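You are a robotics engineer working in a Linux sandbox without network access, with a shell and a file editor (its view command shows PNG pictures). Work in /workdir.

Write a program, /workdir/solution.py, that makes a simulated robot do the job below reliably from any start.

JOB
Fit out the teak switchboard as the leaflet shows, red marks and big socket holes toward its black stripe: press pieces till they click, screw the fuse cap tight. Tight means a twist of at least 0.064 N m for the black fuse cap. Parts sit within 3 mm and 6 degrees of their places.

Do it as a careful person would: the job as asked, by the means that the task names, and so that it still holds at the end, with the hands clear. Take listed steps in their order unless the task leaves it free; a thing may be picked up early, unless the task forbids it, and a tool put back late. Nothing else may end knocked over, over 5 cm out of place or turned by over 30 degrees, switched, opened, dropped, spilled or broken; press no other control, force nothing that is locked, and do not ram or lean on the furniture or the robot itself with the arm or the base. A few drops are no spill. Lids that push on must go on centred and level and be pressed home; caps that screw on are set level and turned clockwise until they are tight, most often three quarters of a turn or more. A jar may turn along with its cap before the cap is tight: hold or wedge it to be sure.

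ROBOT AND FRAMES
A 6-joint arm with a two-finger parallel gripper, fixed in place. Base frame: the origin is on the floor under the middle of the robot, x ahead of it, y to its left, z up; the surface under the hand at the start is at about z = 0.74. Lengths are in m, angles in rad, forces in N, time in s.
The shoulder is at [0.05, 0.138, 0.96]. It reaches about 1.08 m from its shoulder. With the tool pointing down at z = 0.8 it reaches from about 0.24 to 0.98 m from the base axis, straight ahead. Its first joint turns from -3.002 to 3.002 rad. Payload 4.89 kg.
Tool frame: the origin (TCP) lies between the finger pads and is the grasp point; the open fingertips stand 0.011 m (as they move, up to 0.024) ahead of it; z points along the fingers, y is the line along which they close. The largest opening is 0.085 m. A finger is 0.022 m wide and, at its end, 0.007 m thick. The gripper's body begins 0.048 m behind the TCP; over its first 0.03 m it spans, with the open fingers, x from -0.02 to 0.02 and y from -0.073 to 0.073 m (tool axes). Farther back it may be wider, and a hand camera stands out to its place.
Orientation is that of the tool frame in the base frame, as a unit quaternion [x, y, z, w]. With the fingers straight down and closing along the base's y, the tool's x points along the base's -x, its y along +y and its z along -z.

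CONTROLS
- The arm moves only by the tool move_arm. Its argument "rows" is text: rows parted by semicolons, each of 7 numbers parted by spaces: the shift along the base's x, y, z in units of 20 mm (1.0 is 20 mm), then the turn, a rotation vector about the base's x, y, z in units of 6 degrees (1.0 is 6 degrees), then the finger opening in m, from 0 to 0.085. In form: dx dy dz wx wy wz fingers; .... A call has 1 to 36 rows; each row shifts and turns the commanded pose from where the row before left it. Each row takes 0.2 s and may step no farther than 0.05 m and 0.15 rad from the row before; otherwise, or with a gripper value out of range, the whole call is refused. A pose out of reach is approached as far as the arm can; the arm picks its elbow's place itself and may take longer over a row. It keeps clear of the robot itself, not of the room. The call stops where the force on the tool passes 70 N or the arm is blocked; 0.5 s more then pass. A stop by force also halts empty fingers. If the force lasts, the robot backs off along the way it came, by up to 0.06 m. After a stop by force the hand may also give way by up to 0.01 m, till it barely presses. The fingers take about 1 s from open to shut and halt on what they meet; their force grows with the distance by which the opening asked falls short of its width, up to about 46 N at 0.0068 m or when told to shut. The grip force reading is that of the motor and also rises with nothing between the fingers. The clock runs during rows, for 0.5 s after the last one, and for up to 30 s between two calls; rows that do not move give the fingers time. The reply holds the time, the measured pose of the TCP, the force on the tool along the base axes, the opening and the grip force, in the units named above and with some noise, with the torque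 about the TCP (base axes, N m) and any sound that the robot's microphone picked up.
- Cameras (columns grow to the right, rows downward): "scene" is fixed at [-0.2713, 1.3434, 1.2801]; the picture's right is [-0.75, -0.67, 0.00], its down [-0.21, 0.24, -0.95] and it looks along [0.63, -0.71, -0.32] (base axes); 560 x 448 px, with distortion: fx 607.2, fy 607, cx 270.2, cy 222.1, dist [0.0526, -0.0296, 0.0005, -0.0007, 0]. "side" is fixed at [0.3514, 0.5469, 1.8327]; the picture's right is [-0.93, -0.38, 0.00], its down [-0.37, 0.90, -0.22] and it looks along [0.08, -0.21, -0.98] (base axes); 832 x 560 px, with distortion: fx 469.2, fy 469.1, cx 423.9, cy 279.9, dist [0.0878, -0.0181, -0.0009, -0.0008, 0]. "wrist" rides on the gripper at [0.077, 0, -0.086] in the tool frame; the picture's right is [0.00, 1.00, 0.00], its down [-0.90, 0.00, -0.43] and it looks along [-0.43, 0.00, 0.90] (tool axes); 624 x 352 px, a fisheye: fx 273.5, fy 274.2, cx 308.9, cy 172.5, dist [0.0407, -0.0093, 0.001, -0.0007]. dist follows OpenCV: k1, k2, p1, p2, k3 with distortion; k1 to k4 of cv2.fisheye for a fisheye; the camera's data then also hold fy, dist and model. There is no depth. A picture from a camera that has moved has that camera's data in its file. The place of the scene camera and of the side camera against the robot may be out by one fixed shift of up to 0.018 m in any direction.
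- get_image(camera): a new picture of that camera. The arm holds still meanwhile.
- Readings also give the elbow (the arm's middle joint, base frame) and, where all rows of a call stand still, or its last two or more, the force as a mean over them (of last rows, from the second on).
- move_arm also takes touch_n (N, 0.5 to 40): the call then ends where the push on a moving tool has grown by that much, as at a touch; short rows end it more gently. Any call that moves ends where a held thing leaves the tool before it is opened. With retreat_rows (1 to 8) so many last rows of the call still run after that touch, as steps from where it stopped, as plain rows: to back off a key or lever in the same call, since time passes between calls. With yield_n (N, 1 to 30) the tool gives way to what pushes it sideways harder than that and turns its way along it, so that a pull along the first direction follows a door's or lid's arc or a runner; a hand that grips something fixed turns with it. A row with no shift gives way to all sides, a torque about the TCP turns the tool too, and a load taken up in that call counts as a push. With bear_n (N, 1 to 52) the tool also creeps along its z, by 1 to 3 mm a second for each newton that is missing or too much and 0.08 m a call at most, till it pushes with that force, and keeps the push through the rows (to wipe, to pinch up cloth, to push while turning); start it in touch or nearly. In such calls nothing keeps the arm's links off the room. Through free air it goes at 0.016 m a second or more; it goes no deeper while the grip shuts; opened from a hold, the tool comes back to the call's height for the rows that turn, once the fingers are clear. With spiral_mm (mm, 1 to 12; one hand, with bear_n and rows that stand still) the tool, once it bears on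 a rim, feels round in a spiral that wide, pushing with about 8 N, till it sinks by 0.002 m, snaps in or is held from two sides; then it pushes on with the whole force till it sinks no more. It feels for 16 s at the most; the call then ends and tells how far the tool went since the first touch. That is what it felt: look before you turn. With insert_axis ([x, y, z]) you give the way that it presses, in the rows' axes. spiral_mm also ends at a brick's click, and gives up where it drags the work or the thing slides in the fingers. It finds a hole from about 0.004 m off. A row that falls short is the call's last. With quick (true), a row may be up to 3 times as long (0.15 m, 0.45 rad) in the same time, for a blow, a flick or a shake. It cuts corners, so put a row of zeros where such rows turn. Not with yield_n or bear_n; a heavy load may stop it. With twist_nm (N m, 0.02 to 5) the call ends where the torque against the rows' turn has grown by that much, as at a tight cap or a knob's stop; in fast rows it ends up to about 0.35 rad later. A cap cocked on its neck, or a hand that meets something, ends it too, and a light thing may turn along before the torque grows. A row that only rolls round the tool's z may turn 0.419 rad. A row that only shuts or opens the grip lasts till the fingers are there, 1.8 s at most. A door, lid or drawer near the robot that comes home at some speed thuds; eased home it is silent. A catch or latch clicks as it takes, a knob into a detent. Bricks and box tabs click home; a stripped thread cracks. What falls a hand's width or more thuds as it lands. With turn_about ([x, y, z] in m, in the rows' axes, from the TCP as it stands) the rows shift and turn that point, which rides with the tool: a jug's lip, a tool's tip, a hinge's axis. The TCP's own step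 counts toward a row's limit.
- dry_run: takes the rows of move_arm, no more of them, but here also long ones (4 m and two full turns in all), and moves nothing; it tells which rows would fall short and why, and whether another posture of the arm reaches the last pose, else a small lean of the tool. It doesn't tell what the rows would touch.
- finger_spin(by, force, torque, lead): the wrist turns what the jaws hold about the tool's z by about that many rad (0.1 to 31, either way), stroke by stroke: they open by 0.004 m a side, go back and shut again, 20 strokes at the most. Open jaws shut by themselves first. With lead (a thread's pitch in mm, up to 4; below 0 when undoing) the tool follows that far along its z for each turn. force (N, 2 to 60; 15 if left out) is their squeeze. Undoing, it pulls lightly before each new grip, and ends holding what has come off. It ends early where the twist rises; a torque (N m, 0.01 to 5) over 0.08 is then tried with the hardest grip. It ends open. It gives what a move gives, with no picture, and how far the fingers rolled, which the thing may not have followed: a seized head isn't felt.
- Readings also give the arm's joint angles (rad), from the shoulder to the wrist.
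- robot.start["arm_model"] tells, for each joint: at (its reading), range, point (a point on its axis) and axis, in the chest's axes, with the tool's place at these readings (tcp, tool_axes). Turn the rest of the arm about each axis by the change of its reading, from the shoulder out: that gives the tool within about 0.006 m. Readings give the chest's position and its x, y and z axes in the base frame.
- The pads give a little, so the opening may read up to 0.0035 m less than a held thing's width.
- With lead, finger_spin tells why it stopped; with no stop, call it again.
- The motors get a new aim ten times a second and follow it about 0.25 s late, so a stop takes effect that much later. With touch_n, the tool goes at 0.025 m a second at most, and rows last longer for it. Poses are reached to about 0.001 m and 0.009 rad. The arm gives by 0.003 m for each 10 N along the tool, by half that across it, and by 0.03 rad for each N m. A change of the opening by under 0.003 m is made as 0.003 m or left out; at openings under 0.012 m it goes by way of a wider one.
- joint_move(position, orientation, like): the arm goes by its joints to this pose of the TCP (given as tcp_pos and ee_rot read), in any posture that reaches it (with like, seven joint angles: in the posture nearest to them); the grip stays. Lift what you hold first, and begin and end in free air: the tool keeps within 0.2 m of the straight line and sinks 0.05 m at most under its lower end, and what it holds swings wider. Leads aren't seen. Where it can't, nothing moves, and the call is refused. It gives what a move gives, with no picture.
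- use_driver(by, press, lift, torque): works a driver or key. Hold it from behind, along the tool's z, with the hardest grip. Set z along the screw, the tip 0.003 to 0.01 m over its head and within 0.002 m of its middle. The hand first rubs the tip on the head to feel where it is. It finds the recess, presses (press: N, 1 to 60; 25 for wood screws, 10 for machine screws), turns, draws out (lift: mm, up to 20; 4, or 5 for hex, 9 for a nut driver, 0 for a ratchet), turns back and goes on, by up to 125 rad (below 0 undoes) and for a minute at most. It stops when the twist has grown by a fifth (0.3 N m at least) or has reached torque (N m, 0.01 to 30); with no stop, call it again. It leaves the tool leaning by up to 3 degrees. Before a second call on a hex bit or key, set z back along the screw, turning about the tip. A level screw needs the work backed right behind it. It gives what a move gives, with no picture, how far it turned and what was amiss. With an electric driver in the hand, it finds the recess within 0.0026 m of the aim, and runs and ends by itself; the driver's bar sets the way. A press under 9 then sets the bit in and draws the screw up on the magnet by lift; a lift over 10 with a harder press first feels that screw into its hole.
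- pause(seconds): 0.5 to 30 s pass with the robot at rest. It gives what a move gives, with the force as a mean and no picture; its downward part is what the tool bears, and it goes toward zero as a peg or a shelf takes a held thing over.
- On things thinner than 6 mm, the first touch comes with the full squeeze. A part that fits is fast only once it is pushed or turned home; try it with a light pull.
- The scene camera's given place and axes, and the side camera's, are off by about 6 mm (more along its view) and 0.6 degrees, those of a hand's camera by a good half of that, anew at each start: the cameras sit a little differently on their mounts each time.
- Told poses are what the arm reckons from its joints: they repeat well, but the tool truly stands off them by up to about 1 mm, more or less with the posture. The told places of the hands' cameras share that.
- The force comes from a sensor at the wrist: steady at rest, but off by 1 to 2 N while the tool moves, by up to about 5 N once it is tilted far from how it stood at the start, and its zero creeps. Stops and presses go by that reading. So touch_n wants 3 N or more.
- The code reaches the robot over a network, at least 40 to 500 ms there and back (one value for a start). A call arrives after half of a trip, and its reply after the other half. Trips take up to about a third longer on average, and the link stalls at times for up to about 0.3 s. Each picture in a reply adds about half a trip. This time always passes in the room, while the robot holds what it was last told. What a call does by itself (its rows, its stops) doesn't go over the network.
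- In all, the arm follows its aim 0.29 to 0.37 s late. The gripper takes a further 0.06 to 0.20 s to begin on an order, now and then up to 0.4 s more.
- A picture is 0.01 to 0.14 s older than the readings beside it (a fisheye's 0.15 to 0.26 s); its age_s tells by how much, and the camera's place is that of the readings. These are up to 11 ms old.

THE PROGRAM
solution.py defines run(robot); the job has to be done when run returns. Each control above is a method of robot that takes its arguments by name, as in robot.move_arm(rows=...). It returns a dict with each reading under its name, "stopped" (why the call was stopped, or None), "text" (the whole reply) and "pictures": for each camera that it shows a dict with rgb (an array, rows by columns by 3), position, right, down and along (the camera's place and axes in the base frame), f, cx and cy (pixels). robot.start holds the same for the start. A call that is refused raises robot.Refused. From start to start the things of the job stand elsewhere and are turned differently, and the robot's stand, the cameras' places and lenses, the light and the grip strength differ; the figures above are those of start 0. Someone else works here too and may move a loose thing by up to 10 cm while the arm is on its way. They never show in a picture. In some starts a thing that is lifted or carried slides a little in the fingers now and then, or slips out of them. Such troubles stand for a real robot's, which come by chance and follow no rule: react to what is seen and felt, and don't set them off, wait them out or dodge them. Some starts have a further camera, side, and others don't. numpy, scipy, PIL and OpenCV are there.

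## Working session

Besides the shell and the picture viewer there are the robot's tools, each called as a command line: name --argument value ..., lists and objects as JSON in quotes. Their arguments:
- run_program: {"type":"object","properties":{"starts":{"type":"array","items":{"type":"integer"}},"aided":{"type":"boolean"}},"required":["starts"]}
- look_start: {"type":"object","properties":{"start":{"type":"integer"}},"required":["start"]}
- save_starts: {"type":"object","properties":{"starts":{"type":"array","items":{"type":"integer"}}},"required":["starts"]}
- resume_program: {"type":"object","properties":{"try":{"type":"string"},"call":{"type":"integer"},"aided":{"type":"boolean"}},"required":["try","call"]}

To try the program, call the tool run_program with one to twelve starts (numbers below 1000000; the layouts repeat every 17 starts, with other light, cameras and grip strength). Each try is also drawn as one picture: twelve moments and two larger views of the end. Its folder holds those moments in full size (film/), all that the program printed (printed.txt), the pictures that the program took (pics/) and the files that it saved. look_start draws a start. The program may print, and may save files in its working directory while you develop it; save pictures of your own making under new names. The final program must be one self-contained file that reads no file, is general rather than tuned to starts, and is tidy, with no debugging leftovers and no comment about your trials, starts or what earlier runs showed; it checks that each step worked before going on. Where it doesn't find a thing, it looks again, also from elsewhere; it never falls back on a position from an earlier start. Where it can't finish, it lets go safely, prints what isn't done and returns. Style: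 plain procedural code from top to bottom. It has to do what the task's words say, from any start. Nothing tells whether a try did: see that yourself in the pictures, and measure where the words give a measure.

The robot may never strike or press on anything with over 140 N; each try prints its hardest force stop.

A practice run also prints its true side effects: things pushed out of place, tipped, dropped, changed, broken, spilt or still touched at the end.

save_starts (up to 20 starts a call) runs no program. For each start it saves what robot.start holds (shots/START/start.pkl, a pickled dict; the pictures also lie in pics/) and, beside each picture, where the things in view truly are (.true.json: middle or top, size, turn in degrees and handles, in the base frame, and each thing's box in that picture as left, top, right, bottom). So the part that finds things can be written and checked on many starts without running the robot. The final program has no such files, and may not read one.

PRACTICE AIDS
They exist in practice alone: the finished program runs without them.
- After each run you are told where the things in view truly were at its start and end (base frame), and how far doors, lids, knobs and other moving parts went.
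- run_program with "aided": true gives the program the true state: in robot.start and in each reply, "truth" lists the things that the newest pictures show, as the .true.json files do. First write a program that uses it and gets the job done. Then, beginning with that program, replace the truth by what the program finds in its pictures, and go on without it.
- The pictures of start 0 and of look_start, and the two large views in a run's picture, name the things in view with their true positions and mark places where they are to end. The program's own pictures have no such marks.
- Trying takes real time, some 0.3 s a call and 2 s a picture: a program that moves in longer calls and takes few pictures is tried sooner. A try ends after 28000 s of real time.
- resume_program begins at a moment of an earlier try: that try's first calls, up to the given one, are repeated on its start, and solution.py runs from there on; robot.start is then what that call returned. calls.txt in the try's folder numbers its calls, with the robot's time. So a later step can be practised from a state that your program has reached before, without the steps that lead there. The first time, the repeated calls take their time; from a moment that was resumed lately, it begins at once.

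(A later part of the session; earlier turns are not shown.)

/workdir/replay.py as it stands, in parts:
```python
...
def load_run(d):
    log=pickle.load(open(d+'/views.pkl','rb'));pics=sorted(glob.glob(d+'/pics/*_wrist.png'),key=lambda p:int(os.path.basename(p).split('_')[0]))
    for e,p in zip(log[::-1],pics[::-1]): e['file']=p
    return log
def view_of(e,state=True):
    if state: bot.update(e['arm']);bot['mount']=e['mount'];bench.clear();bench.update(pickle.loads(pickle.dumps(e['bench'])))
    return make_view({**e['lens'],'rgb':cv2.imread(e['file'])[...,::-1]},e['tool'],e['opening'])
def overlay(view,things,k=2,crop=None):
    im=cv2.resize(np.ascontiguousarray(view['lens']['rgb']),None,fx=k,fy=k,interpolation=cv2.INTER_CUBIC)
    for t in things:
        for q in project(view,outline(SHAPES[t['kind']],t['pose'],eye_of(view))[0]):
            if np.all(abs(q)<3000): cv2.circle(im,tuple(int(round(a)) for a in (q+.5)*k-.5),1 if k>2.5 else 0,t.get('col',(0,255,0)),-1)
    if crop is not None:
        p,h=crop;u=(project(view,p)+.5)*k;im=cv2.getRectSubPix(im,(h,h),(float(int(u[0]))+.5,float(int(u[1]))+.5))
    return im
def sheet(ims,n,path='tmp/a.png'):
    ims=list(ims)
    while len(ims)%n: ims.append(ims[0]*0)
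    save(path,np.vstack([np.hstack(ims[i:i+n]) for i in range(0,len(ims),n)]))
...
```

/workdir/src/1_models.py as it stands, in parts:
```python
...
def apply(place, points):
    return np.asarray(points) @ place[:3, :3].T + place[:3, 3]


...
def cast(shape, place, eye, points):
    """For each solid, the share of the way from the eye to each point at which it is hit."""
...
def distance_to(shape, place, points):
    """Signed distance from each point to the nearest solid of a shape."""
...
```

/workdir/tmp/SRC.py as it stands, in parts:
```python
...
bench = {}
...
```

```bash
cd /workdir; cat src/1_models.py src/2_arm.py
```

```text
"""Fit out the teak switchboard in the order of its leaflet.

Everything is found with the wrist camera, by fitting simple solid models to its
pictures. Poses are 4 x 4 matrices in the base frame; lengths are in metres and
angles in degrees unless a name or comment says otherwise.
"""
import itertools

import cv2
import numpy as np
from numpy.linalg import inv, norm
from scipy.optimize import least_squares
from scipy.spatial.transform import Rotation

MM = 0.001


# ---------------------------------------------------------------- geometry

def pose(at=(0, 0, 0), axes="Z", angles=0.0):
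    matrix = np.eye(4)
    matrix[:3, 3] = at
    if np.any(angles):
        matrix[:3, :3] = Rotation.from_euler(axes, angles, degrees=True).as_matrix()
    return matrix


def shift(x=0.0, y=0.0, z=0.0):
    return pose((x, y, z))


def turn(axes, angles):
    return pose(axes=axes, angles=angles)


def raised(place, height):
    return shift(z=height) @ place


def twist(vector):
    """The pose for a shift followed by a rotation vector in radians."""
    matrix = pose(vector[:3])
    matrix[:3, :3] = Rotation.from_rotvec(vector[3:]).as_matrix()
    return matrix


def apply(place, points):
    return np.asarray(points) @ place[:3, :3].T + place[:3, 3]


def rotation_between(start, end):
    return Rotation.from_matrix(end[:3, :3] @ start[:3, :3].T).as_rotvec(degrees=True)


def apart(first, second):
    return norm(first[:3, 3] - second[:3, 3])


def heading(vector):
    return np.degrees(np.arctan2(vector[1], vector[0]))


def tilt(place):
    return np.degrees(np.arccos(np.clip(place[2, 2], -1, 1)))


def box(colour, centre, size):
    """A solid, from measures in millimetres."""
    return {"colour": colour, "round": False,
            "centre": np.array(centre) * MM, "half": np.array(size) * MM / 2}


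def cylinder(colour, centre, diameter, height):
    return {**box(colour, centre, (diameter, diameter, height)), "round": True}


def bounds(shape):
    """Centre and half size of the box round a list of solids."""
    low = np.min([solid["centre"] - solid["half"] for solid in shape], axis=0)
    high = np.max([solid["centre"] + solid["half"] for solid in shape], axis=0)
    return (low + high) / 2, (high - low) / 2


def cast(shape, place, eye, points):
    """For each solid, the share of the way from the eye to each point at which it is hit."""
    eye = apply(inv(place), eye)
    rays = apply(inv(place), points) - eye + 1e-12
    hits = []
    for solid in shape:
        start, half = eye - solid["centre"], solid["half"]
        first, second = (-half - start) / rays, (half - start) / rays
        near, far = np.minimum(first, second).max(-1), np.maximum(first, second).min(-1)
        if solid["round"]:
            a, b = (rays[..., :2] ** 2).sum(-1), rays[..., :2] @ start[:2]
            root = np.sqrt(np.maximum(b * b - a * (start[:2] @ start[:2] - half[0] ** 2), 0))
            near, far = np.maximum(near, (-b - root) / a), np.minimum(far, (root - b) / a)
        hits.append(np.where((far > near) & (near > 0), near, np.inf))
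    return np.array(hits)


def distance_to(shape, place, points):
    """Signed distance from each point to the nearest solid of a shape."""
    local = apply(inv(place), points)
    nearest = np.full(local.shape[:-1], np.inf)
    for solid in shape:
        offset = np.abs(local - solid["centre"])
        if solid["round"]:
            offset[..., 0], offset[..., 1] = np.hypot(offset[..., 0], offset[..., 1]), 0
        over = offset - solid["half"]
        outside = norm(np.maximum(over, 0), axis=-1)
        nearest = np.minimum(nearest, outside + np.minimum(over.max(-1), 0))
    return nearest


# ---------------------------------------------------------------- the kit

# The rows of the leaflet from left to right, with their distance from the board's middle.
# The board's x runs along the rows and its y points to the black stripe.
ROWS = {43: ("lamp", "holder", "rocker", "socket", "rocker", "socket"),
        -43: ("rocker", "rocker", "rocker", "rocker", "regulator", "bell", "blank")}
WIDE = ("socket", "regulator")
NARROW = ("rocker", "blank", "bell", "holder", "lamp")
BOARD_HEIGHT = 0.045
ROUGH_TABLE_HEIGHT = 0.74


def list_wells():
    """Kind of module, x, y and pitch in millimetres for each well of the board."""
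    wells = []
    for y, kinds in ROWS.items():
        x = -100
        for kind in kinds:
            pitch = 50 if kind in WIDE else 25
            wells.append((kind, x + pitch / 2, y, pitch))
            x += pitch
    return wells


# A module's origin lies under its head; its y points to its red mark or its big hole.
NARROW_BODY = [box("light", (0, 0, 6), (24.2, 45, 12)), box("dark", (0, 0, -10), (19.8, 38, 20))]
WIDE_BODY = [box("light", (0, 0, 6), (49.2, 45, 12)), box("dark", (0, 0, -10), (44.8, 38, 20))]
PLATE = [box("plate", (0, 0, -0.1), (237, 171, 0.1))] + [
    box("shade", (x, y, 0), (pitch - 3.8, 39.2, 0.1)) for _, x, y, pitch in list_wells()]
SHAPES = {
    "narrow": NARROW_BODY,
    "wide": WIDE_BODY,
    "blank": NARROW_BODY,
    "rocker": NARROW_BODY + [box("light", (0, 0, 13.5), (18, 34, 3))],
    "bell": NARROW_BODY + [box("blue", (0, 0, 13.7), (18, 34, 3.4))],
    "lamp": NARROW_BODY + [box("red", (0, 0, 13.5), (18, 32, 3))],
    "holder": NARROW_BODY + [cylinder("brass", (0, 0, 15.5), 12, 7)],
    "socket": WIDE_BODY,
    "regulator": WIDE_BODY + [cylinder("plate", (0, 0, 17.5), 6, 11)],
    "knob": [cylinder("light", (0, 0, 8), 29.5, 16)],
    "cap": [cylinder("dark", (0, 0, 11.5), 19.8, 23)],
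    "fuse": [cylinder("light", (0, 0, 16), 6, 32)],
    "frame": [box("beige", (0, side * 32.25, 3.5), (234, 17.5, 7)) for side in (-1, 1)]
    + [box("beige", (side * 109, 0, 3.5), (16, 47, 7)) for side in (-1, 1)],
    "block": [box("beige", (0, 0, 6), (44, 44, 12))],
    "board": [box("wood", (0, 7, -22.7), (254, 212, 45)), box("shade", (0, 100, 0), (200, 12, 0.1))]
    + PLATE,
    "leaflet": [box("paper", (0, 152, -1), (424, 304, 2))],
}

# How each family of parts can rest on the table, with the turns about the upright to try.
FULL_TURN, HALF_TURN = range(0, 360, 15), range(0, 180, 15)
MODULE_RESTS = [(shift(z=0.02), HALF_TURN), (pose((0, 0, 0.012), "Y", 180), HALF_TURN),
                (pose((0, 0, 0.0221), "X", 79.5), FULL_TURN)]
RESTS = {
    "narrow": [(pose((0, 0, 0.012), "Y", -83), FULL_TURN)] + MODULE_RESTS,
    "wide": MODULE_RESTS + [(pose((0, 0, 0.0244), "Y", -83), FULL_TURN)],
    "knob": [(pose(), [0]), (pose((0, 0, 0.0147), "Y", -90), HALF_TURN)],
    "cap": [(pose(), [0]), (pose((0, 0, 0.0099), "Y", -90), HALF_TURN)],
    "fuse": [(pose((0, 0, 0.003), "Y", -90), HALF_TURN)],
    "block": [(pose(), range(0, 90, 15))],
    "frame": [(shift(z=0.014), range(0, 180, 4)), (pose((0, 0, 0.009), "Y", 5), range(0, 360, 4)),
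              (pose(), range(0, 180, 4))],
}
CELL = 3 * MM


# ---------------------------------------------------------------- the arm

# The robot, its last reply, the measured and the commanded tool pose, the commanded
# opening, the arm's measures and the camera's mount.
bot = {}


def connect(robot):
    start = robot.start
    model = start["arm_model"]
    points = np.array(model["point"]) + start["chest position"]
    across = np.array(model["axis"][1])
    picture = start["pictures"]["wrist"]
    bot.clear()
    bot.update(robot=robot, grip=0.085, heard="", base=points[0],
               side=(points[6] - points[0]) @ across,
               span=sum(norm(np.cross(points[b] - points[a], across)) for a, b in ((1, 3), (3, 4))),
               wrist=abs((points[6] - points[5]) @ model["axis"][5]),
               hand=(np.array(model["tcp"]) - model["point"][5]) @ model["axis"][6])
    take_reply(start)
    bot["aim"] = bot["tool"].copy()
    bot["told mount"] = bot["mount"] = inv(bot["tool"]) @ told_camera(picture)


def take_reply(reply):
    tool = pose(reply["tcp_pos"])
    tool[:3, :3] = Rotation.from_quat(reply["ee_rot"]).as_matrix()
    bot.update(reply=reply, tool=tool, heard=bot["heard"] + " " + str(reply.get("heard", "")))
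    return reply


def fingertip(opening):
    """How far the fingertips stand ahead of the TCP."""
    return np.sqrt(0.0575 ** 2 - (opening / 2 - 0.0057) ** 2) - 0.0334


def hand_shape(opening):
    """The fingers, the gripper's body and the camera as solids in the tool frame."""
    tip, half = fingertip(opening) / MM, opening / 2 / MM
    solids = []
    for side in (-1, 1):
        solids += [box("dark", (0, side * (half + 3.5), tip - 19), (22, 7, 38)),
                   box("dark", (0, side * (half + 10), tip - 24), (16, 6, 36)),
                   box("dark", (0, side * (half + 14), tip - 52), (30, 32, 22)),
                   box("dark", (0, side * (half * 0.2 + 38), -75), (39, half * 0.4 + 38, 44))]
    return solids + [box("dark", (0, 0, -74), (30, 60, 52)),
                     cylinder("dark", (0, 0, -170), 78, 140),
                     box("dark", (-42, 0, -100), (22, 34, 36)),
                     box("dark", (64, 0, -101), (54, 28, 30))]


def posture(tool):
    """For a tool pose: the arm's stretch (1 is straight), the sine of the wrist's bend,
    the last joint's angle, and points along the wrist's housings."""
    along = tool[:3, 2]
    wrist = tool[:3, 3] - bot["hand"] * along - bot["base"]
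    swing = np.arctan2(wrist[1], wrist[0]) - np.arcsin(min(1, bot["side"] / norm(wrist[:2])))
    across = np.array([-np.sin(swing), np.cos(swing), 0])
    axis = np.cross(across, along)
    bend = norm(axis)
    axis /= bend
    knuckle = wrist + bot["wrist"] * axis
    forearm = knuckle - bot["side"] * across
    roll = np.degrees(np.arctan2(-axis @ tool[:3, 1], axis @ tool[:3, 0]))
    housings = np.array([wrist, knuckle, (knuckle + forearm) / 2, forearm]) + bot["base"]
    return norm(forearm) / bot["span"], bend, roll, housings


def reachable(tool):
    stretch, bend, roll, _ = posture(tool)
    return 0.27 < stretch < 0.99 and bend > 0.4 and abs(roll) < 166


def way_between(start, end, count):
    """Poses along a straight line that keep the last joint between its two end angles."""
    normal = np.cross(start[:3, 2], end[:3, 2])
    lean = normal / (norm(normal) + 1e-12) * np.arctan2(norm(normal), start[:3, 2] @ end[:3, 2])
    rolls = posture(start)[2], posture(end)[2]
    way = []
    for share in np.linspace(0, 1, count + 1)[1:]:
        tool = twist([0, 0, 0, *(share * lean)]) @ start
        tool[:3, 3] = start[:3, 3] + share * (end[:3, 3] - start[:3, 3])
        way.append(tool @ turn("Z", np.interp(share, (0, 1), rolls) - posture(tool)[2]))
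    return way


def send(way, rest=1, **options):
    """Command a list of poses and some rows at rest; keep track of the commanded pose."""
    start, rows = bot["aim"].copy(), []
    for tool in way:
        step = np.round((tool[:3, 3] - bot["aim"][:3, 3]) / 0.02, 2)
        spin = np.round(rotation_between(bot["aim"], tool) / 6, 2)
        bot["aim"][:3, 3] += step * 0.02
        bot["aim"][:3, :3] = (twist([0, 0, 0, *np.radians(spin * 6)]) @ bot["aim"])[:3, :3]
        rows.append([*step, *spin, bot["grip"]])
    rows += [[0] * 6 + [bot["grip"]]] * rest
    for first in range(0, len(rows), 36):
        text = ";".join(" ".join(f"{value:.4f}" for value in row) for row in rows[first:first + 36])
        if take_reply(bot["robot"].move_arm(rows=text, **options))["stopped"]:
            line = bot["aim"][:3, 3] - start[:3, 3]
            share = (bot["tool"][:3, 3] - start[:3, 3]) @ line / (line @ line + 1e-12)
            bot["aim"][:3, 3] = start[:3, 3] + share * line
            break
    return bot["reply"]["stopped"]


def slide(goal, step=0.035, rest=1, **options):
    """Go straight toward a pose; returns why the move was stopped, or None."""
    coarse = [bot["aim"]] + way_between(bot["aim"], goal, 6)
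    swing = 6 * max(norm(rotation_between(a, b)) for a, b in zip(coarse, coarse[1:]))
    count = int(max(apart(bot["aim"], goal) / step, swing / 7.2)) + 1
    return send(way_between(bot["aim"], goal, count), rest, **options)


def trim_aim():
    """With the hand in free air, bring the tracked command in line with the measured pose."""
    offset = bot["tool"][:3, 3] - bot["aim"][:3, 3]
    spin = rotation_between(bot["aim"], bot["tool"])
    astray = norm(offset) > 1.6 * MM or norm(spin) > 0.8
    gain = 1.0 if astray else 0.2
    position = bot["aim"][:3, 3] + gain * offset
    bot["aim"] = twist([0, 0, 0, *np.radians(gain * spin)]) @ bot["aim"]
    bot["aim"][:3, 3] = position
    return astray


def move(goal, step=0.035):
    """Go straight to a pose through free air."""
    for _ in range(3):
        stopped = slide(goal, step)
        astray = trim_aim()
        if stopped:
            raise RuntimeError(stopped)
        if not astray:
            return
    raise RuntimeError("the arm does not reach its aim")


def set_grip(opening):
    bot["grip"] = float(np.clip(opening, 0, 0.085))
    send([], rest=4)
```

```bash
cd /workdir; cat src/3_vision.py src/4_find.py
```

```text
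# ---------------------------------------------------------------- pictures

# What is known of the bench: the board's pose, the table's frame and the things on it.
# A thing is a dict of its kind and its pose.
bench = {}


def told_camera(picture):
    camera = pose(picture["position"])
    camera[:3, :3] = np.transpose([picture["right"], picture["down"], picture["along"]])
    return camera


def take_view():
    picture = bot["robot"].get_image(camera="wrist")["pictures"]["wrist"]
    tool = told_camera(picture) @ inv(bot["told mount"])
    tool[:3, 3] = bot["tool"][:3, 3]
    return make_view(picture, tool, bot["reply"]["width"])


def make_view(picture, tool, opening):
    """A picture with the hand's pose and with each pixel's colour relative to the table's
    wood: its warmth (0 is grey, 1 is wood), its yellowness and its log brightness."""
    rgb = np.asarray(picture["rgb"], np.float32)
    red, green, blue = cv2.split(np.log(cv2.GaussianBlur(rgb, (0, 0), 0.7) + 4))
    wood = (red - green > 0.11) & (green - blue > 0.1) & (green > 3.7)
    warm, yellow = red - blue, 2 * green - red - blue
    usual = [np.median(layer[wood]) if wood.sum() > 2000 else default
             for layer, default in ((warm, 0.48), (yellow, 0.04), (green, 4.8))]
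    weight = wood.astype(np.float32)
    light = cv2.blur(weight * (green - usual[2]), (121, 121)) / (cv2.blur(weight, (121, 121)) + 0.1)
    tones = cv2.merge([warm / usual[0], yellow - usual[1], green - usual[2] - light])
    return {"lens": picture, "tool": tool, "opening": opening, "tones": tones,
            "sharp": 255 * (rgb / 255) ** 1.4}


def eye_of(view):
    return (view["tool"] @ bot["mount"])[:3, 3]


def project(view, points):
    lens = view["lens"]
    x, y, z = np.moveaxis(apply(inv(view["tool"] @ bot["mount"]), points), -1, 0)
    radius = np.hypot(x, y) + 1e-12
    angle = np.arctan2(radius, z)
    scale = angle * np.polyval([*lens["dist"][::-1], 1], angle ** 2) / radius
    return np.stack([lens["cx"] + lens["f"] * x * scale, lens["cy"] + lens["fy"] * y * scale], -1)


def sample(image, pixels, method=cv2.INTER_LINEAR):
    grid = pixels.astype(np.float32).reshape(len(pixels), -1, 2)
    return cv2.remap(image, grid, None, method).reshape(*pixels.shape[:-1], 3)


def in_sight(view, points, things=()):
    """Which points lie in the picture, hidden neither by the hand nor by the given things."""
    height, width = view["tones"].shape[:2]
    offset = np.abs(project(view, points) - (width / 2, height / 2))
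    seen = (offset[..., 1] < height / 2 - 4) & (norm(offset, axis=-1) < width / 2 - 15)
    fingers = [{**solid, "half": solid["half"] + (1.5 * MM, 0.5 * MM, 0.5 * MM)}
               for solid in hand_shape(view["opening"])[:-3]]
    screens = [(fingers, view["tool"])] + [(hull(thing), thing["pose"]) for thing in things]
    for shape, place in screens:
        seen &= cast(shape, place, eye_of(view), points).min(0) > 0.995
    return seen


def hull(thing):
    """The solids that make a thing's bulk."""
    return [solid for solid in SHAPES[thing["kind"]] if solid["half"].min() > 0.2 * MM]


def likeness(colour, tones):
    """From -1 to 1, how much pixels look like a colour of the models."""
    warm, yellow, bright = np.moveaxis(tones, -1, 0)
    grey = (0.62 - np.abs(warm)) / 0.25
    tests = {"light": (grey, 0.35 + bright / 0.7),
             "dark": (np.maximum(grey, (-0.7 - bright) / 0.3), 0.45 - bright / 0.5),
             "plate": (grey, (bright + 0.55) / 0.25, (0.65 - bright) / 0.2),
             "paper": (grey, (bright + 0.5) / 0.4),
             "shade": ((-0.25 - bright) / 0.2,),
             "wood": (-grey, (0.3 - bright) / 0.12),
             "beige": ((bright - 0.2) / 0.15, (yellow - 0.01) / 0.05, (warm - 0.2) / 0.2),
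             "red": ((-0.22 - yellow) / 0.15, (warm - 0.6) / 0.3),
             "blue": ((-0.6 - warm) / 0.4,),
             "brass": ((warm - 1.0) / 0.5, (yellow - 0.1) / 0.15)}[colour]
    return np.clip(np.min(tests, axis=0), -1, 1).astype(np.float32)


def level_grid(centre, cells, pitch):
    steps = np.arange(-cells, cells + 1) * pitch
    x, y = np.meshgrid(steps, steps, indexing="ij")
    return np.stack([x, y, 0 * x], -1) + centre


def match(view, shape, guesses, reach, pitch=1.2 * MM, things=()):
    """Slide a shape's silhouette over the picture, level and by up to reach, from each of
    some guessed poses. Returns the matching area, its share of the silhouette and the pose."""
    centre, half = bounds(shape)
    middle = np.mean([apply(guess, centre) for guess in guesses], axis=0)
    cells, extra = int(1.25 * norm(half) / pitch) + 2, int(reach / pitch) + 1
    grid = level_grid(middle, cells + extra, pitch)
    tones, seen = sample(view["tones"], project(view, grid)), in_sight(view, grid, things)
    colours = np.array([solid["colour"] for solid in shape])
    maps = {colour: likeness(colour, tones) * seen for colour in sorted(set(colours))}
    results = []
    for guess in guesses:
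        hits = cast(shape, guess, eye_of(view), grid[extra:-extra, extra:-extra])
        covered, painted = np.isfinite(hits.min(0)), colours[hits.argmin(0)]
        score = sum(cv2.matchTemplate(layer, np.float32(covered & (painted == colour)), cv2.TM_CCORR)
                    for colour, layer in maps.items())
        i, j = np.unravel_index(score.argmax(), score.shape)
        results.append((score[i, j] * pitch ** 2, score[i, j] / max(covered.sum(), 1),
                        shift((i - extra) * pitch, (j - extra) * pitch) @ guess))
    return max(results, key=lambda result: result[0])


def outline(shape, place, eye):
    """Points and directions along those edges of a shape that it does not hide itself."""
    points, directions = [], []
    local_eye = apply(inv(place), eye)
    for solid in shape:
        centre, half = solid["centre"], solid["half"]
        if solid["round"]:
            angles = np.linspace(0, 2 * np.pi, 12 + int(half[0] / MM * 1.5), endpoint=False)
            spokes = np.stack([np.cos(angles), np.sin(angles), 0 * angles], -1)
            toward = local_eye - centre
            spread = np.degrees(np.arccos(min(1, half[0] / norm(toward[:2]))))
            lines = [(2, apply(turn("Z", heading(toward) + side * spread), (half[0], 0, 0)))
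                     for side in (-1, 1)]
            for side in (-1, 1):
                points.append(centre + half[0] * spokes + (0, 0, side * half[2]))
                directions.append(np.cross((0, 0, 1), spokes))
        else:
            lines = [(axis, np.roll((0, a, b), axis) * half)
                     for axis in range(3) for a in (-1, 1) for b in (-1, 1)]
        for axis, middle in lines:
            if half[axis] > 2 * MM and (half[2] > 0.2 * MM or middle[2] > 0):
                steps = np.linspace(-1, 1, int(2.4 * np.sqrt(half[axis] / MM))) * (half[axis] - 2 * MM)
                points.append(centre + middle + np.outer(steps, np.eye(3)[axis]))
                directions.append(np.tile(np.eye(3)[axis], (len(steps), 1)))
    points = apply(place, np.vstack(points))
    shown = cast(shape, place, eye, points).min(0) > 0.998
    return points[shown], (np.vstack(directions) @ place[:3, :3].T)[shown]


def find_edges(view, shape, place, reach, things=()):
    """Look for each visible model edge within reach pixels. Returns the model's points, how
    their pixels move across the edge as they shift, and the misfits (nan where none is found)."""
    points, directions = outline(shape, place, eye_of(view))
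    seen = in_sight(view, points, things)
    points, directions = points[seen], directions[seen]
    if not len(points):
        return points, points, np.zeros(0)
    pixels = project(view, points)
    motion = np.stack([project(view, points + 1e-5 * axis) - pixels for axis in np.eye(3)], -1) / 1e-5
    along = np.einsum("nij,nj->ni", motion, directions)
    along /= norm(along, axis=1, keepdims=True) + 1e-9
    across = along[:, ::-1] * (1, -1)
    steps = np.arange(-reach - 1, reach + 1.1, 0.5)
    line = pixels[:, None] + steps[:, None] * across[:, None]
    profile = np.mean([sample(view["sharp"], line + side * along[:, None], cv2.INTER_CUBIC)
                       for side in (-1.2, 0, 1.2)], axis=0)
    slope = norm(profile[:, 2:] - profile[:, :-2], axis=-1)
    before, peak, after = slope[:, :-2], slope[:, 1:-1], slope[:, 2:]
    offsets = steps[2:-2] + 0.25 * (before - after) / np.minimum(before - 2 * peak + after, -1e-6)
    merit = ((peak >= before) & (peak > after) & (peak > 7)) * np.sqrt(peak)
    merit = merit * np.exp(-0.5 * (steps[2:-2] / reach) ** 2)
    misfit = np.where(merit.max(1) > 0, offsets[np.arange(len(points)), merit.argmax(1)], np.nan)
    return points, np.einsum("ni,nij->nj", across, motion), misfit


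def refine(views, shape, guess, play, axes=np.eye(4), reaches=(4, 3, 2, 1.5), things=()):
    """Fit a shape's edges to the pictures. play is how far the guess may be out along and
    about the given axes, in mm and degrees. Returns the pose and the share of edges found."""
    frame = axes.copy()
    frame[:3, 3] = apply(guess, bounds(shape)[0])
    stiffness = np.diag(1 / np.r_[np.multiply(play[:3], MM), np.radians(play[3:])] ** 2)
    change, place, support = np.zeros(6), guess, 0.0
    for reach in reaches:
        found = [find_edges(view, shape, place, reach, things) for view in views]
        points, pull, misfit = (np.concatenate(part) for part in zip(*found))
        good = np.isfinite(misfit)
        if good.sum() < 8:
            return guess, 0.0
        pull = pull[good] @ frame[:3, :3]
        slopes = np.hstack([pull, np.cross(apply(inv(frame), points[good]) - change[:3], pull)])
        step = np.zeros(6)
        for _ in range(6):
            weighted = slopes.T / (1 + ((misfit[good] - slopes @ step) / (0.35 * reach)) ** 2)
            step = np.linalg.solve(weighted @ slopes + stiffness,
                                   weighted @ misfit[good] - stiffness @ change)
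        change += step
        place = frame @ twist(change) @ inv(frame) @ guess
        support = np.sum(np.abs(misfit[good] - slopes @ step) < 0.8) / len(misfit)
    return place, support


def viewpoint(target, distance, bearing, slant):
    """The tool pose from which the camera looks at a point, slanting toward a bearing."""
    camera = pose(target, "ZYZ", (bearing, 180 - slant, 90)) @ shift(z=-distance)
    return camera @ inv(bot["mount"])


# ---------------------------------------------------------------- finding things

def find_board():
    """Look round from high up until the board shows; returns its rough pose."""
    ahead = heading(bot["tool"][:3, 3])
    move(raised(bot["aim"], max(0, ROUGH_TABLE_HEIGHT + 0.36 - bot["aim"][2, 3])))
    for bearing in ahead + np.array([0, 30, -30, -60, 60, 90, -90]):
        spot = apply(turn("Z", bearing), (0.7, 0, ROUGH_TABLE_HEIGHT + BOARD_HEIGHT))
        move(viewpoint(spot, 0.48, bearing, 28))
        view = take_view()
        guesses = [pose(spot, "Z", angle) for angle in range(0, 360, 6)]
        _, share, place = match(view, SHAPES["board"], guesses, 0.4, 4 * MM)
        if share > 0.4:
            move(viewpoint(place[:3, 3], 0.33, heading(place[:3, 3]), 22))
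            view = take_view()
            guesses = [place @ turn("Z", flip + angle) for flip in (0, 180) for angle in range(-9, 10)]
            _, share, place = match(view, SHAPES["board"], guesses, 0.04, 2 * MM)
            if share > 0.5:
                return place
    raise RuntimeError("the switchboard is nowhere to be seen")


def calibrate(rough):
    """See the board from several sides, to learn both its pose and the camera's true mount."""
    sights = []
    for side, slant, distance in ((0, 8, 0.24), (85, 25, 0.2), (125, 10, 0.2), (0, 42, 0.2),
                                  (-85, 25, 0.2), (-115, 10, 0.2)):
        tool = viewpoint(rough[:3, 3], distance, heading(rough[:3, 3]) - 10 + side, slant)
        if not reachable(tool):
            continue
        move(tool)
        view = take_view()
        place = match(view, SHAPES["board"], [rough], 0.014, MM)[2]
        place, support = refine([view], PLATE, place, (5, 5, 5, 1, 1, 2), reaches=(3, 3, 2, 2, 1.5))
        if support > 0.6:
            points = find_edges(view, PLATE, place, 1.5)[0]
            sights.append((view, apply(inv(place), points), project(view, points)))
    if len(sights) < 3:
        raise RuntimeError("the switchboard's wells cannot be made out")

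    def misfit(change):
        bot["mount"] = bot["told mount"] @ twist(change[:6])
        bench["board"] = rough @ twist([*change[6:9], 0, 0, change[9]])
        return np.concatenate([(project(view, apply(bench["board"], points)) - pixels).ravel()
                               for view, points, pixels in sights])

    misfit(least_squares(misfit, np.zeros(10), x_scale=MM, loss="soft_l1").x)
    bench["table"] = raised(bench["board"], -BOARD_HEIGHT)
    bench["things"] = [{"kind": "board", "pose": bench["board"]}]
```

```bash
cd /workdir; cat src/5_survey.py; cat dbg.py e1.py replay.py t1.py
```

```text
def fixtures():
    return [thing for thing in bench["things"] if thing["kind"] in ("board", "leaflet")]


def others(thing):
    """The things near enough to hide part of this one."""
    return [other for other in bench["things"] if other is not thing
            and apart(other["pose"], thing["pose"]) < 0.1 + norm(bounds(hull(other))[1])]


def on_table(x, y, angle=0.0):
    return bench["table"] @ pose((x, y, 0), "Z", angle)


def bench_map(views, colours, height, things):
    """A level grid over the work area, and for each view how much its cells look like
    one of the colours (0 where they are hidden)."""
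    x, y = np.meshgrid(np.arange(-0.56, 0.68, CELL), np.arange(-0.3, 0.34, CELL), indexing="ij")
    grid = apply(bench["table"], np.stack([x, y, 0 * x + height], -1))
    layers = []
    for view in views:
        tones = sample(view["tones"], project(view, grid))
        seen = in_sight(view, grid, things) & (norm((grid - eye_of(view))[..., :2], axis=-1) < 0.5)
        layers.append(np.max([likeness(colour, tones) for colour in colours], axis=0) * seen)
    return grid, np.array(layers)


def find_table_top(views):
    grid, layers = bench_map(views, ["wood"], 0, ())
    wood = cv2.blur(layers.max(0), (7, 7)) > 0.8
    bench["outline"] = cv2.convexHull(grid[wood][:, :2].astype(np.float32))


def margin_on_table(point):
    return cv2.pointPolygonTest(bench["outline"], (float(point[0]), float(point[1])), True)


def best_views(views, point, radius, count):
    """The views that show most of a patch of the table, and from nearest."""
    patch = level_grid(point, 3, radius / 3)
    return sorted(views, key=lambda view: norm(eye_of(view) - point)
                  - 2 * in_sight(view, patch, fixtures()).mean())[:count]


def find_leaflet(views):
    foot = [box("wood", (0, -6, -1), (480, 44, 1)), box("paper", (0, 8, 0), (424, 16, 0.1))]
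    guesses = [on_table(0.05, 0.22, angle) for angle in range(-20, 21, 2)]
    _, share, place = max((match(view, foot, guesses, 0.2, 3 * MM, fixtures()) for view in views),
                          key=lambda result: result[0])
    if share < 0.3:
        raise RuntimeError("the leaflet is nowhere to be seen")
    return {"kind": "leaflet", "pose": place @ turn("X", 59)}


def resting_poses(family, point, rests):
    """The ways in which a part may lie with its middle over a point of the table."""
    ground = np.array([*point[:2], bench["table"][2, 3]])
    places = []
    for rest, angles in rests:
        middle = apply(rest, bounds(SHAPES[family])[0])
        places.append([pose(ground, "Z", angle) @ shift(-middle[0], -middle[1]) @ rest
                       for angle in angles])
    return places


def recognise(views, point, families, reach, things):
    """The part that best explains the pictures round a point of the table, or None."""
    results = []
    for family in families:
        shape, pitch = SHAPES[family], (2.5 if family == "frame" else 1.3) * MM
        for guesses in resting_poses(family, point, RESTS[family]):
            results.append((*match(views[0], shape, guesses, reach, pitch, things), family, pitch))
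    best, top = None, 0.0
    for _, share, place, family, pitch in sorted(results, key=lambda result: -result[0])[:4]:
        if share < 0.3:
            continue
        shape = SHAPES[family]
        middle = pose(apply(place, bounds(shape)[0]))
        angles = np.linspace(-1, 1, 5) * (2 if family == "frame" else 7)
        guesses = [middle @ turn("Z", angle) @ inv(middle) @ place for angle in angles]
        area, share, place = match(views[0], shape, guesses, 3 * pitch, pitch / 1.5, things)
        place, support = refine(views, shape, place, (3, 3, 0.7, 1.5, 1.5, 5), things=things)
        merit = area * support ** 2
        if share > 0.4 and support > 0.55 and merit > top:
            best, top = {"kind": family, "pose": place, "share": share, "support": support}, merit
    return best


def find_parts(views, known):
    """All small parts on the table, other than the known things."""
    grid, layers = bench_map(views, ["light", "dark"], 0.02, known)
    evidence = layers.sum(0) / np.maximum(np.count_nonzero(layers, axis=0), 1)
    evidence = cv2.blur(evidence, (5, 5)) * (cv2.blur(evidence, (27, 27)) < 0.2)
    found = []
    while evidence.max() > 0.15:
        point = grid[np.unravel_index(evidence.argmax(), evidence.shape)]
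        evidence[norm(grid - point, axis=-1) < 0.018] = 0
        if margin_on_table(point) < -0.01:
            continue
        part = recognise(best_views(views, point, 0.04, 2), point,
                         ("narrow", "wide", "knob", "cap"), 0.025, known + found)
        if part:
            found.append(part)
            evidence[distance_to(SHAPES[part["kind"]], part["pose"], grid) < 0.012] = 0
    return found


def find_frames(views):
    frames = []
    for y in (-0.02, 0.11, 0.05, 0.18):
        point = apply(bench["table"], (-0.31, y, 0.02))
        if len(frames) < 2:
            frame = recognise(best_views(views, point, 0.12, 2), point, ["frame"], 0.1,
                              fixtures() + frames)
            frames += [frame] if frame else []
    return frames


def find_block(views, known):
    grid, layers = bench_map(views, ["beige"], 0.012, known)
    evidence = cv2.blur(layers.sum(0) / np.maximum(np.count_nonzero(layers, axis=0), 1), (13, 13))
    for _ in range(5):
        point = grid[np.unravel_index(evidence.argmax(), evidence.shape)]
        evidence[norm(grid - point, axis=-1) < 0.04] = -1
        block = recognise(best_views(views, point, 0.04, 2), point, ["block"], 0.015, known)
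        if block:
            return block
    return None


# ---- development hooks
import pickle as _pk
np.set_printoptions(suppress=True, linewidth=200, precision=2)
_log = []
_make_view = make_view
def make_view(picture, tool, opening):
    _log.append({"lens": {k: v for k, v in picture.items() if k != "rgb"}, "tool": tool, "opening": opening,
                 "mount": bot["mount"], "truth": bot.get("truth"), "bench": _pk.loads(_pk.dumps(bench)),
                 "arm": {k: bot[k] for k in ("base", "side", "span", "wrist", "hand", "told mount")},
                 "who": [f.name for f in __import__("traceback").extract_stack()[-6:-2]], "t": bot["reply"]["time_s"]})
    _pk.dump(_log, open("views.pkl", "wb"))
    view = _make_view(picture, tool, opening); view["n"] = len(_log) - 1
    return view
def run(robot):
    connect(robot)
    _m=match;_r=refine
    def m(*a,**k):
        r=_m(*a,**k);print('match',round(r[1],2),end='; ');return r
    def rf(*a,**k):
        r=_r(*a,**k);print('ref',round(r[1],2),end='; ');return r
    globals().update(match=m,refine=rf)
    calibrate(find_board())
    B=bench['board'];E=inv(bot['told mount'])@bot['mount']
    print('\nboard',B[:3,3]*1e3,round(heading(B[:3,0]),2),'mount',E[:3,3]*1e3,rotation_between(np.eye(4),E))
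    move(raised(bot['aim'],.1))
    for x in (-.33,-.15,.03,.2,.35,.5):
        t=viewpoint(apply(bench['table'],(x,0,0)),.36,heading(B[:3,1]),18)
        if reachable(t): move(t);take_view()
        else: print('unreach',x,posture(t)[:3])
    print('_'*1500)
import glob,pickle,json,os,sys,time
src=''.join(open(f).read() for f in sorted(glob.glob('/workdir/src/[0-9]*.py')))
exec(compile(src,'SRC','exec'))
open('/workdir/tmp/SRC.py','w').write(src)
from common import truth,save
np.set_printoptions(suppress=True,linewidth=200,precision=1)
def load_run(d):
    log=pickle.load(open(d+'/views.pkl','rb'));pics=sorted(glob.glob(d+'/pics/*_wrist.png'),key=lambda p:int(os.path.basename(p).split('_')[0]))
    for e,p in zip(log[::-1],pics[::-1]): e['file']=p
    return log
def view_of(e,state=True):
    if state: bot.update(e['arm']);bot['mount']=e['mount'];bench.clear();bench.update(pickle.loads(pickle.dumps(e['bench'])))
    return make_view({**e['lens'],'rgb':cv2.imread(e['file'])[...,::-1]},e['tool'],e['opening'])
def overlay(view,things,k=2,crop=None):
    im=cv2.resize(np.ascontiguousarray(view['lens']['rgb']),None,fx=k,fy=k,interpolation=cv2.INTER_CUBIC)
    for t in things:
        for q in project(view,outline(SHAPES[t['kind']],t['pose'],eye_of(view))[0]):
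            if np.all(abs(q)<3000): cv2.circle(im,tuple(int(round(a)) for a in (q+.5)*k-.5),1 if k>2.5 else 0,t.get('col',(0,255,0)),-1)
    if crop is not None:
        p,h=crop;u=(project(view,p)+.5)*k;im=cv2.getRectSubPix(im,(h,h),(float(int(u[0]))+.5,float(int(u[1]))+.5))
    return im
def sheet(ims,n,path='tmp/a.png'):
    ims=list(ims)
    while len(ims)%n: ims.append(ims[0]*0)
    save(path,np.vstack([np.hstack(ims[i:i+n]) for i in range(0,len(ims),n)]))
NAMES={'socket module':'socket','rocker switch module':'rocker','fan regulator':'regulator','blue bell push':'bell','blank module':'blank','red pilot lamp':'lamp','fuse holder':'holder','beige cover frame':'frame','cartridge fuse':'fuse'}
def true_thing(e):
    k=NAMES[e['name']];P=pose(e['centre'],'ZY',(e['yaw'],-e['tilt']))
    return {'kind':k,'pose':P@shift(z=-e['size'][2]/2+(0 if k in('frame','fuse') else .02))}
from replay import *
ims=[]
for d in sorted(glob.glob('runs/007_*')):
    s=int(d.split('start')[1]);log=load_run(d);V=[view_of(e) for e in log if e['who'][-1]=='run'];C=[view_of(e,False) for e in log if e['who'][-1]=='find_board'][-2:]
    V=V+C
    t0=time.time();find_table_top(V);lf=find_leaflet(V);bench['things'].append(lf)
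    fr=find_frames(V);bench['things']+=fr;bl=find_block(V,bench['things']);bench['things']+=[bl] if bl else []
    ps=find_parts(V,bench['things']);T=[true_thing(e) for e in truth(s%17)]
    L=inv(bench['table'])@lf['pose']
    print(s,'t',round(time.time()-t0,1),'leaf',L[:2,3]*1e3,round(heading(L[:3,0])),len(fr),bl and (inv(bench['table'])@bl['pose'])[:2,3]*1e3,len(ps))
    out=[]
    for p in fr+ps:
        t=min(T,key=lambda t:apart(t['pose'],p['pose']));e=apart(t['pose'],p['pose'])*1e3;a=np.degrees(np.arccos(min(1,t['pose'][:3,2]@p['pose'][:3,2])))
        if e>2.5 or a>4 or p['share']<.6 or p['support']<.75: out.append(f"{p['kind']} {p['share']:.2f}/{p['support']:.2f} e{e:.0f} a{a:.0f} t{tilt(p['pose']):.0f} {(inv(bench['table'])@p['pose'])[:3,3]*1e3}")
    print('    ','; '.join(out))
    if s in(3,6,8,13): ims+=[overlay(V[0],bench['things']+ps,1.3)]
sheet(ims,2)
```

```bash
cd /workdir; J=/tmp/bash_jobs.1000/3ad87ec31030; kill -- -$(cat $J/pid); 
python3 - <<'E'
import re
s=open('src/1_models.py').read()
old=s[s.index('def cast('):s.index('def distance_to(')]
new='''def cast(shape, place, eye, points):
    """For each solid, the share of the way from the eye to each point at which it is hit."""
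    rays = np.float32(np.tensordot(place[:3, :3], points - eye, (0, -1))) + np.float32(1e-9)
    eye = apply(inv(place), eye)
    hits = []
    for solid in shape:
        start, half = np.float32(eye - solid["centre"]), np.float32(solid["half"])
        near, far = np.float32(0), np.float32(np.inf)
        for axis in range(3):
            middle, extent = -start[axis] / rays[axis], np.abs(half[axis] / rays[axis])
            near, far = np.maximum(near, middle - extent), np.minimum(far, middle + extent)
        if solid["round"]:
            a, b = rays[0] ** 2 + rays[1] ** 2, rays[0] * start[0] + rays[1] * start[1]
            root = np.sqrt(np.maximum(b * b - a * (start[:2] @ start[:2] - half[0] ** 2), 0))
            near, far = np.maximum(near, (-b - root) / a), np.minimum(far, (root - b) / a)
        hits.append(np.where((far > near) & (near > 0), near, np.inf))
    return np.array(hits)


'''
open('src/1_models.py','w').write(s.replace(old,new))
E
cat > t2.py <<'E'
from replay import *
import cProfile,pstats
d='runs/007_start0';log=load_run(d);V=[view_of(e) for e in log if e['who'][-1]=='run']
def T(f,*a):
    t=time.time();r=f(*a);print(f.__name__,round(time.time()-t,1),flush=True);return r
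T(find_table_top,V);lf=T(find_leaflet,V);bench['things'].append(lf)
fr=T(find_frames,V);bench['things']+=fr;bl=T(find_block,V,bench['things']);bench['things']+=[bl] if bl else []
grid,layers=T(bench_map,V,['light','dark'],.02,bench['things'])
ev=layers.sum(0)/np.maximum(np.count_nonzero(layers,axis=0),1)
e2=cv2.blur(ev,(5,5))*(cv2.blur(ev,(27,27))<.2)
im=np.vstack([np.rot90(np.uint8((x+1)*127)) for x in (ev,(e2>.15)*1.)])
cv2.imwrite('tmp/b.png',cv2.resize(im,None,fx=2.5,fy=2.5))
sheet([overlay(v,bench['things'],1) for v in V],2)
E
timeout 300 python3 t2.py
```

```text
find_table_top 0.1
find_leaflet 0.9
find_frames 1.2
find_block 0.2
bench_map 0.1
```

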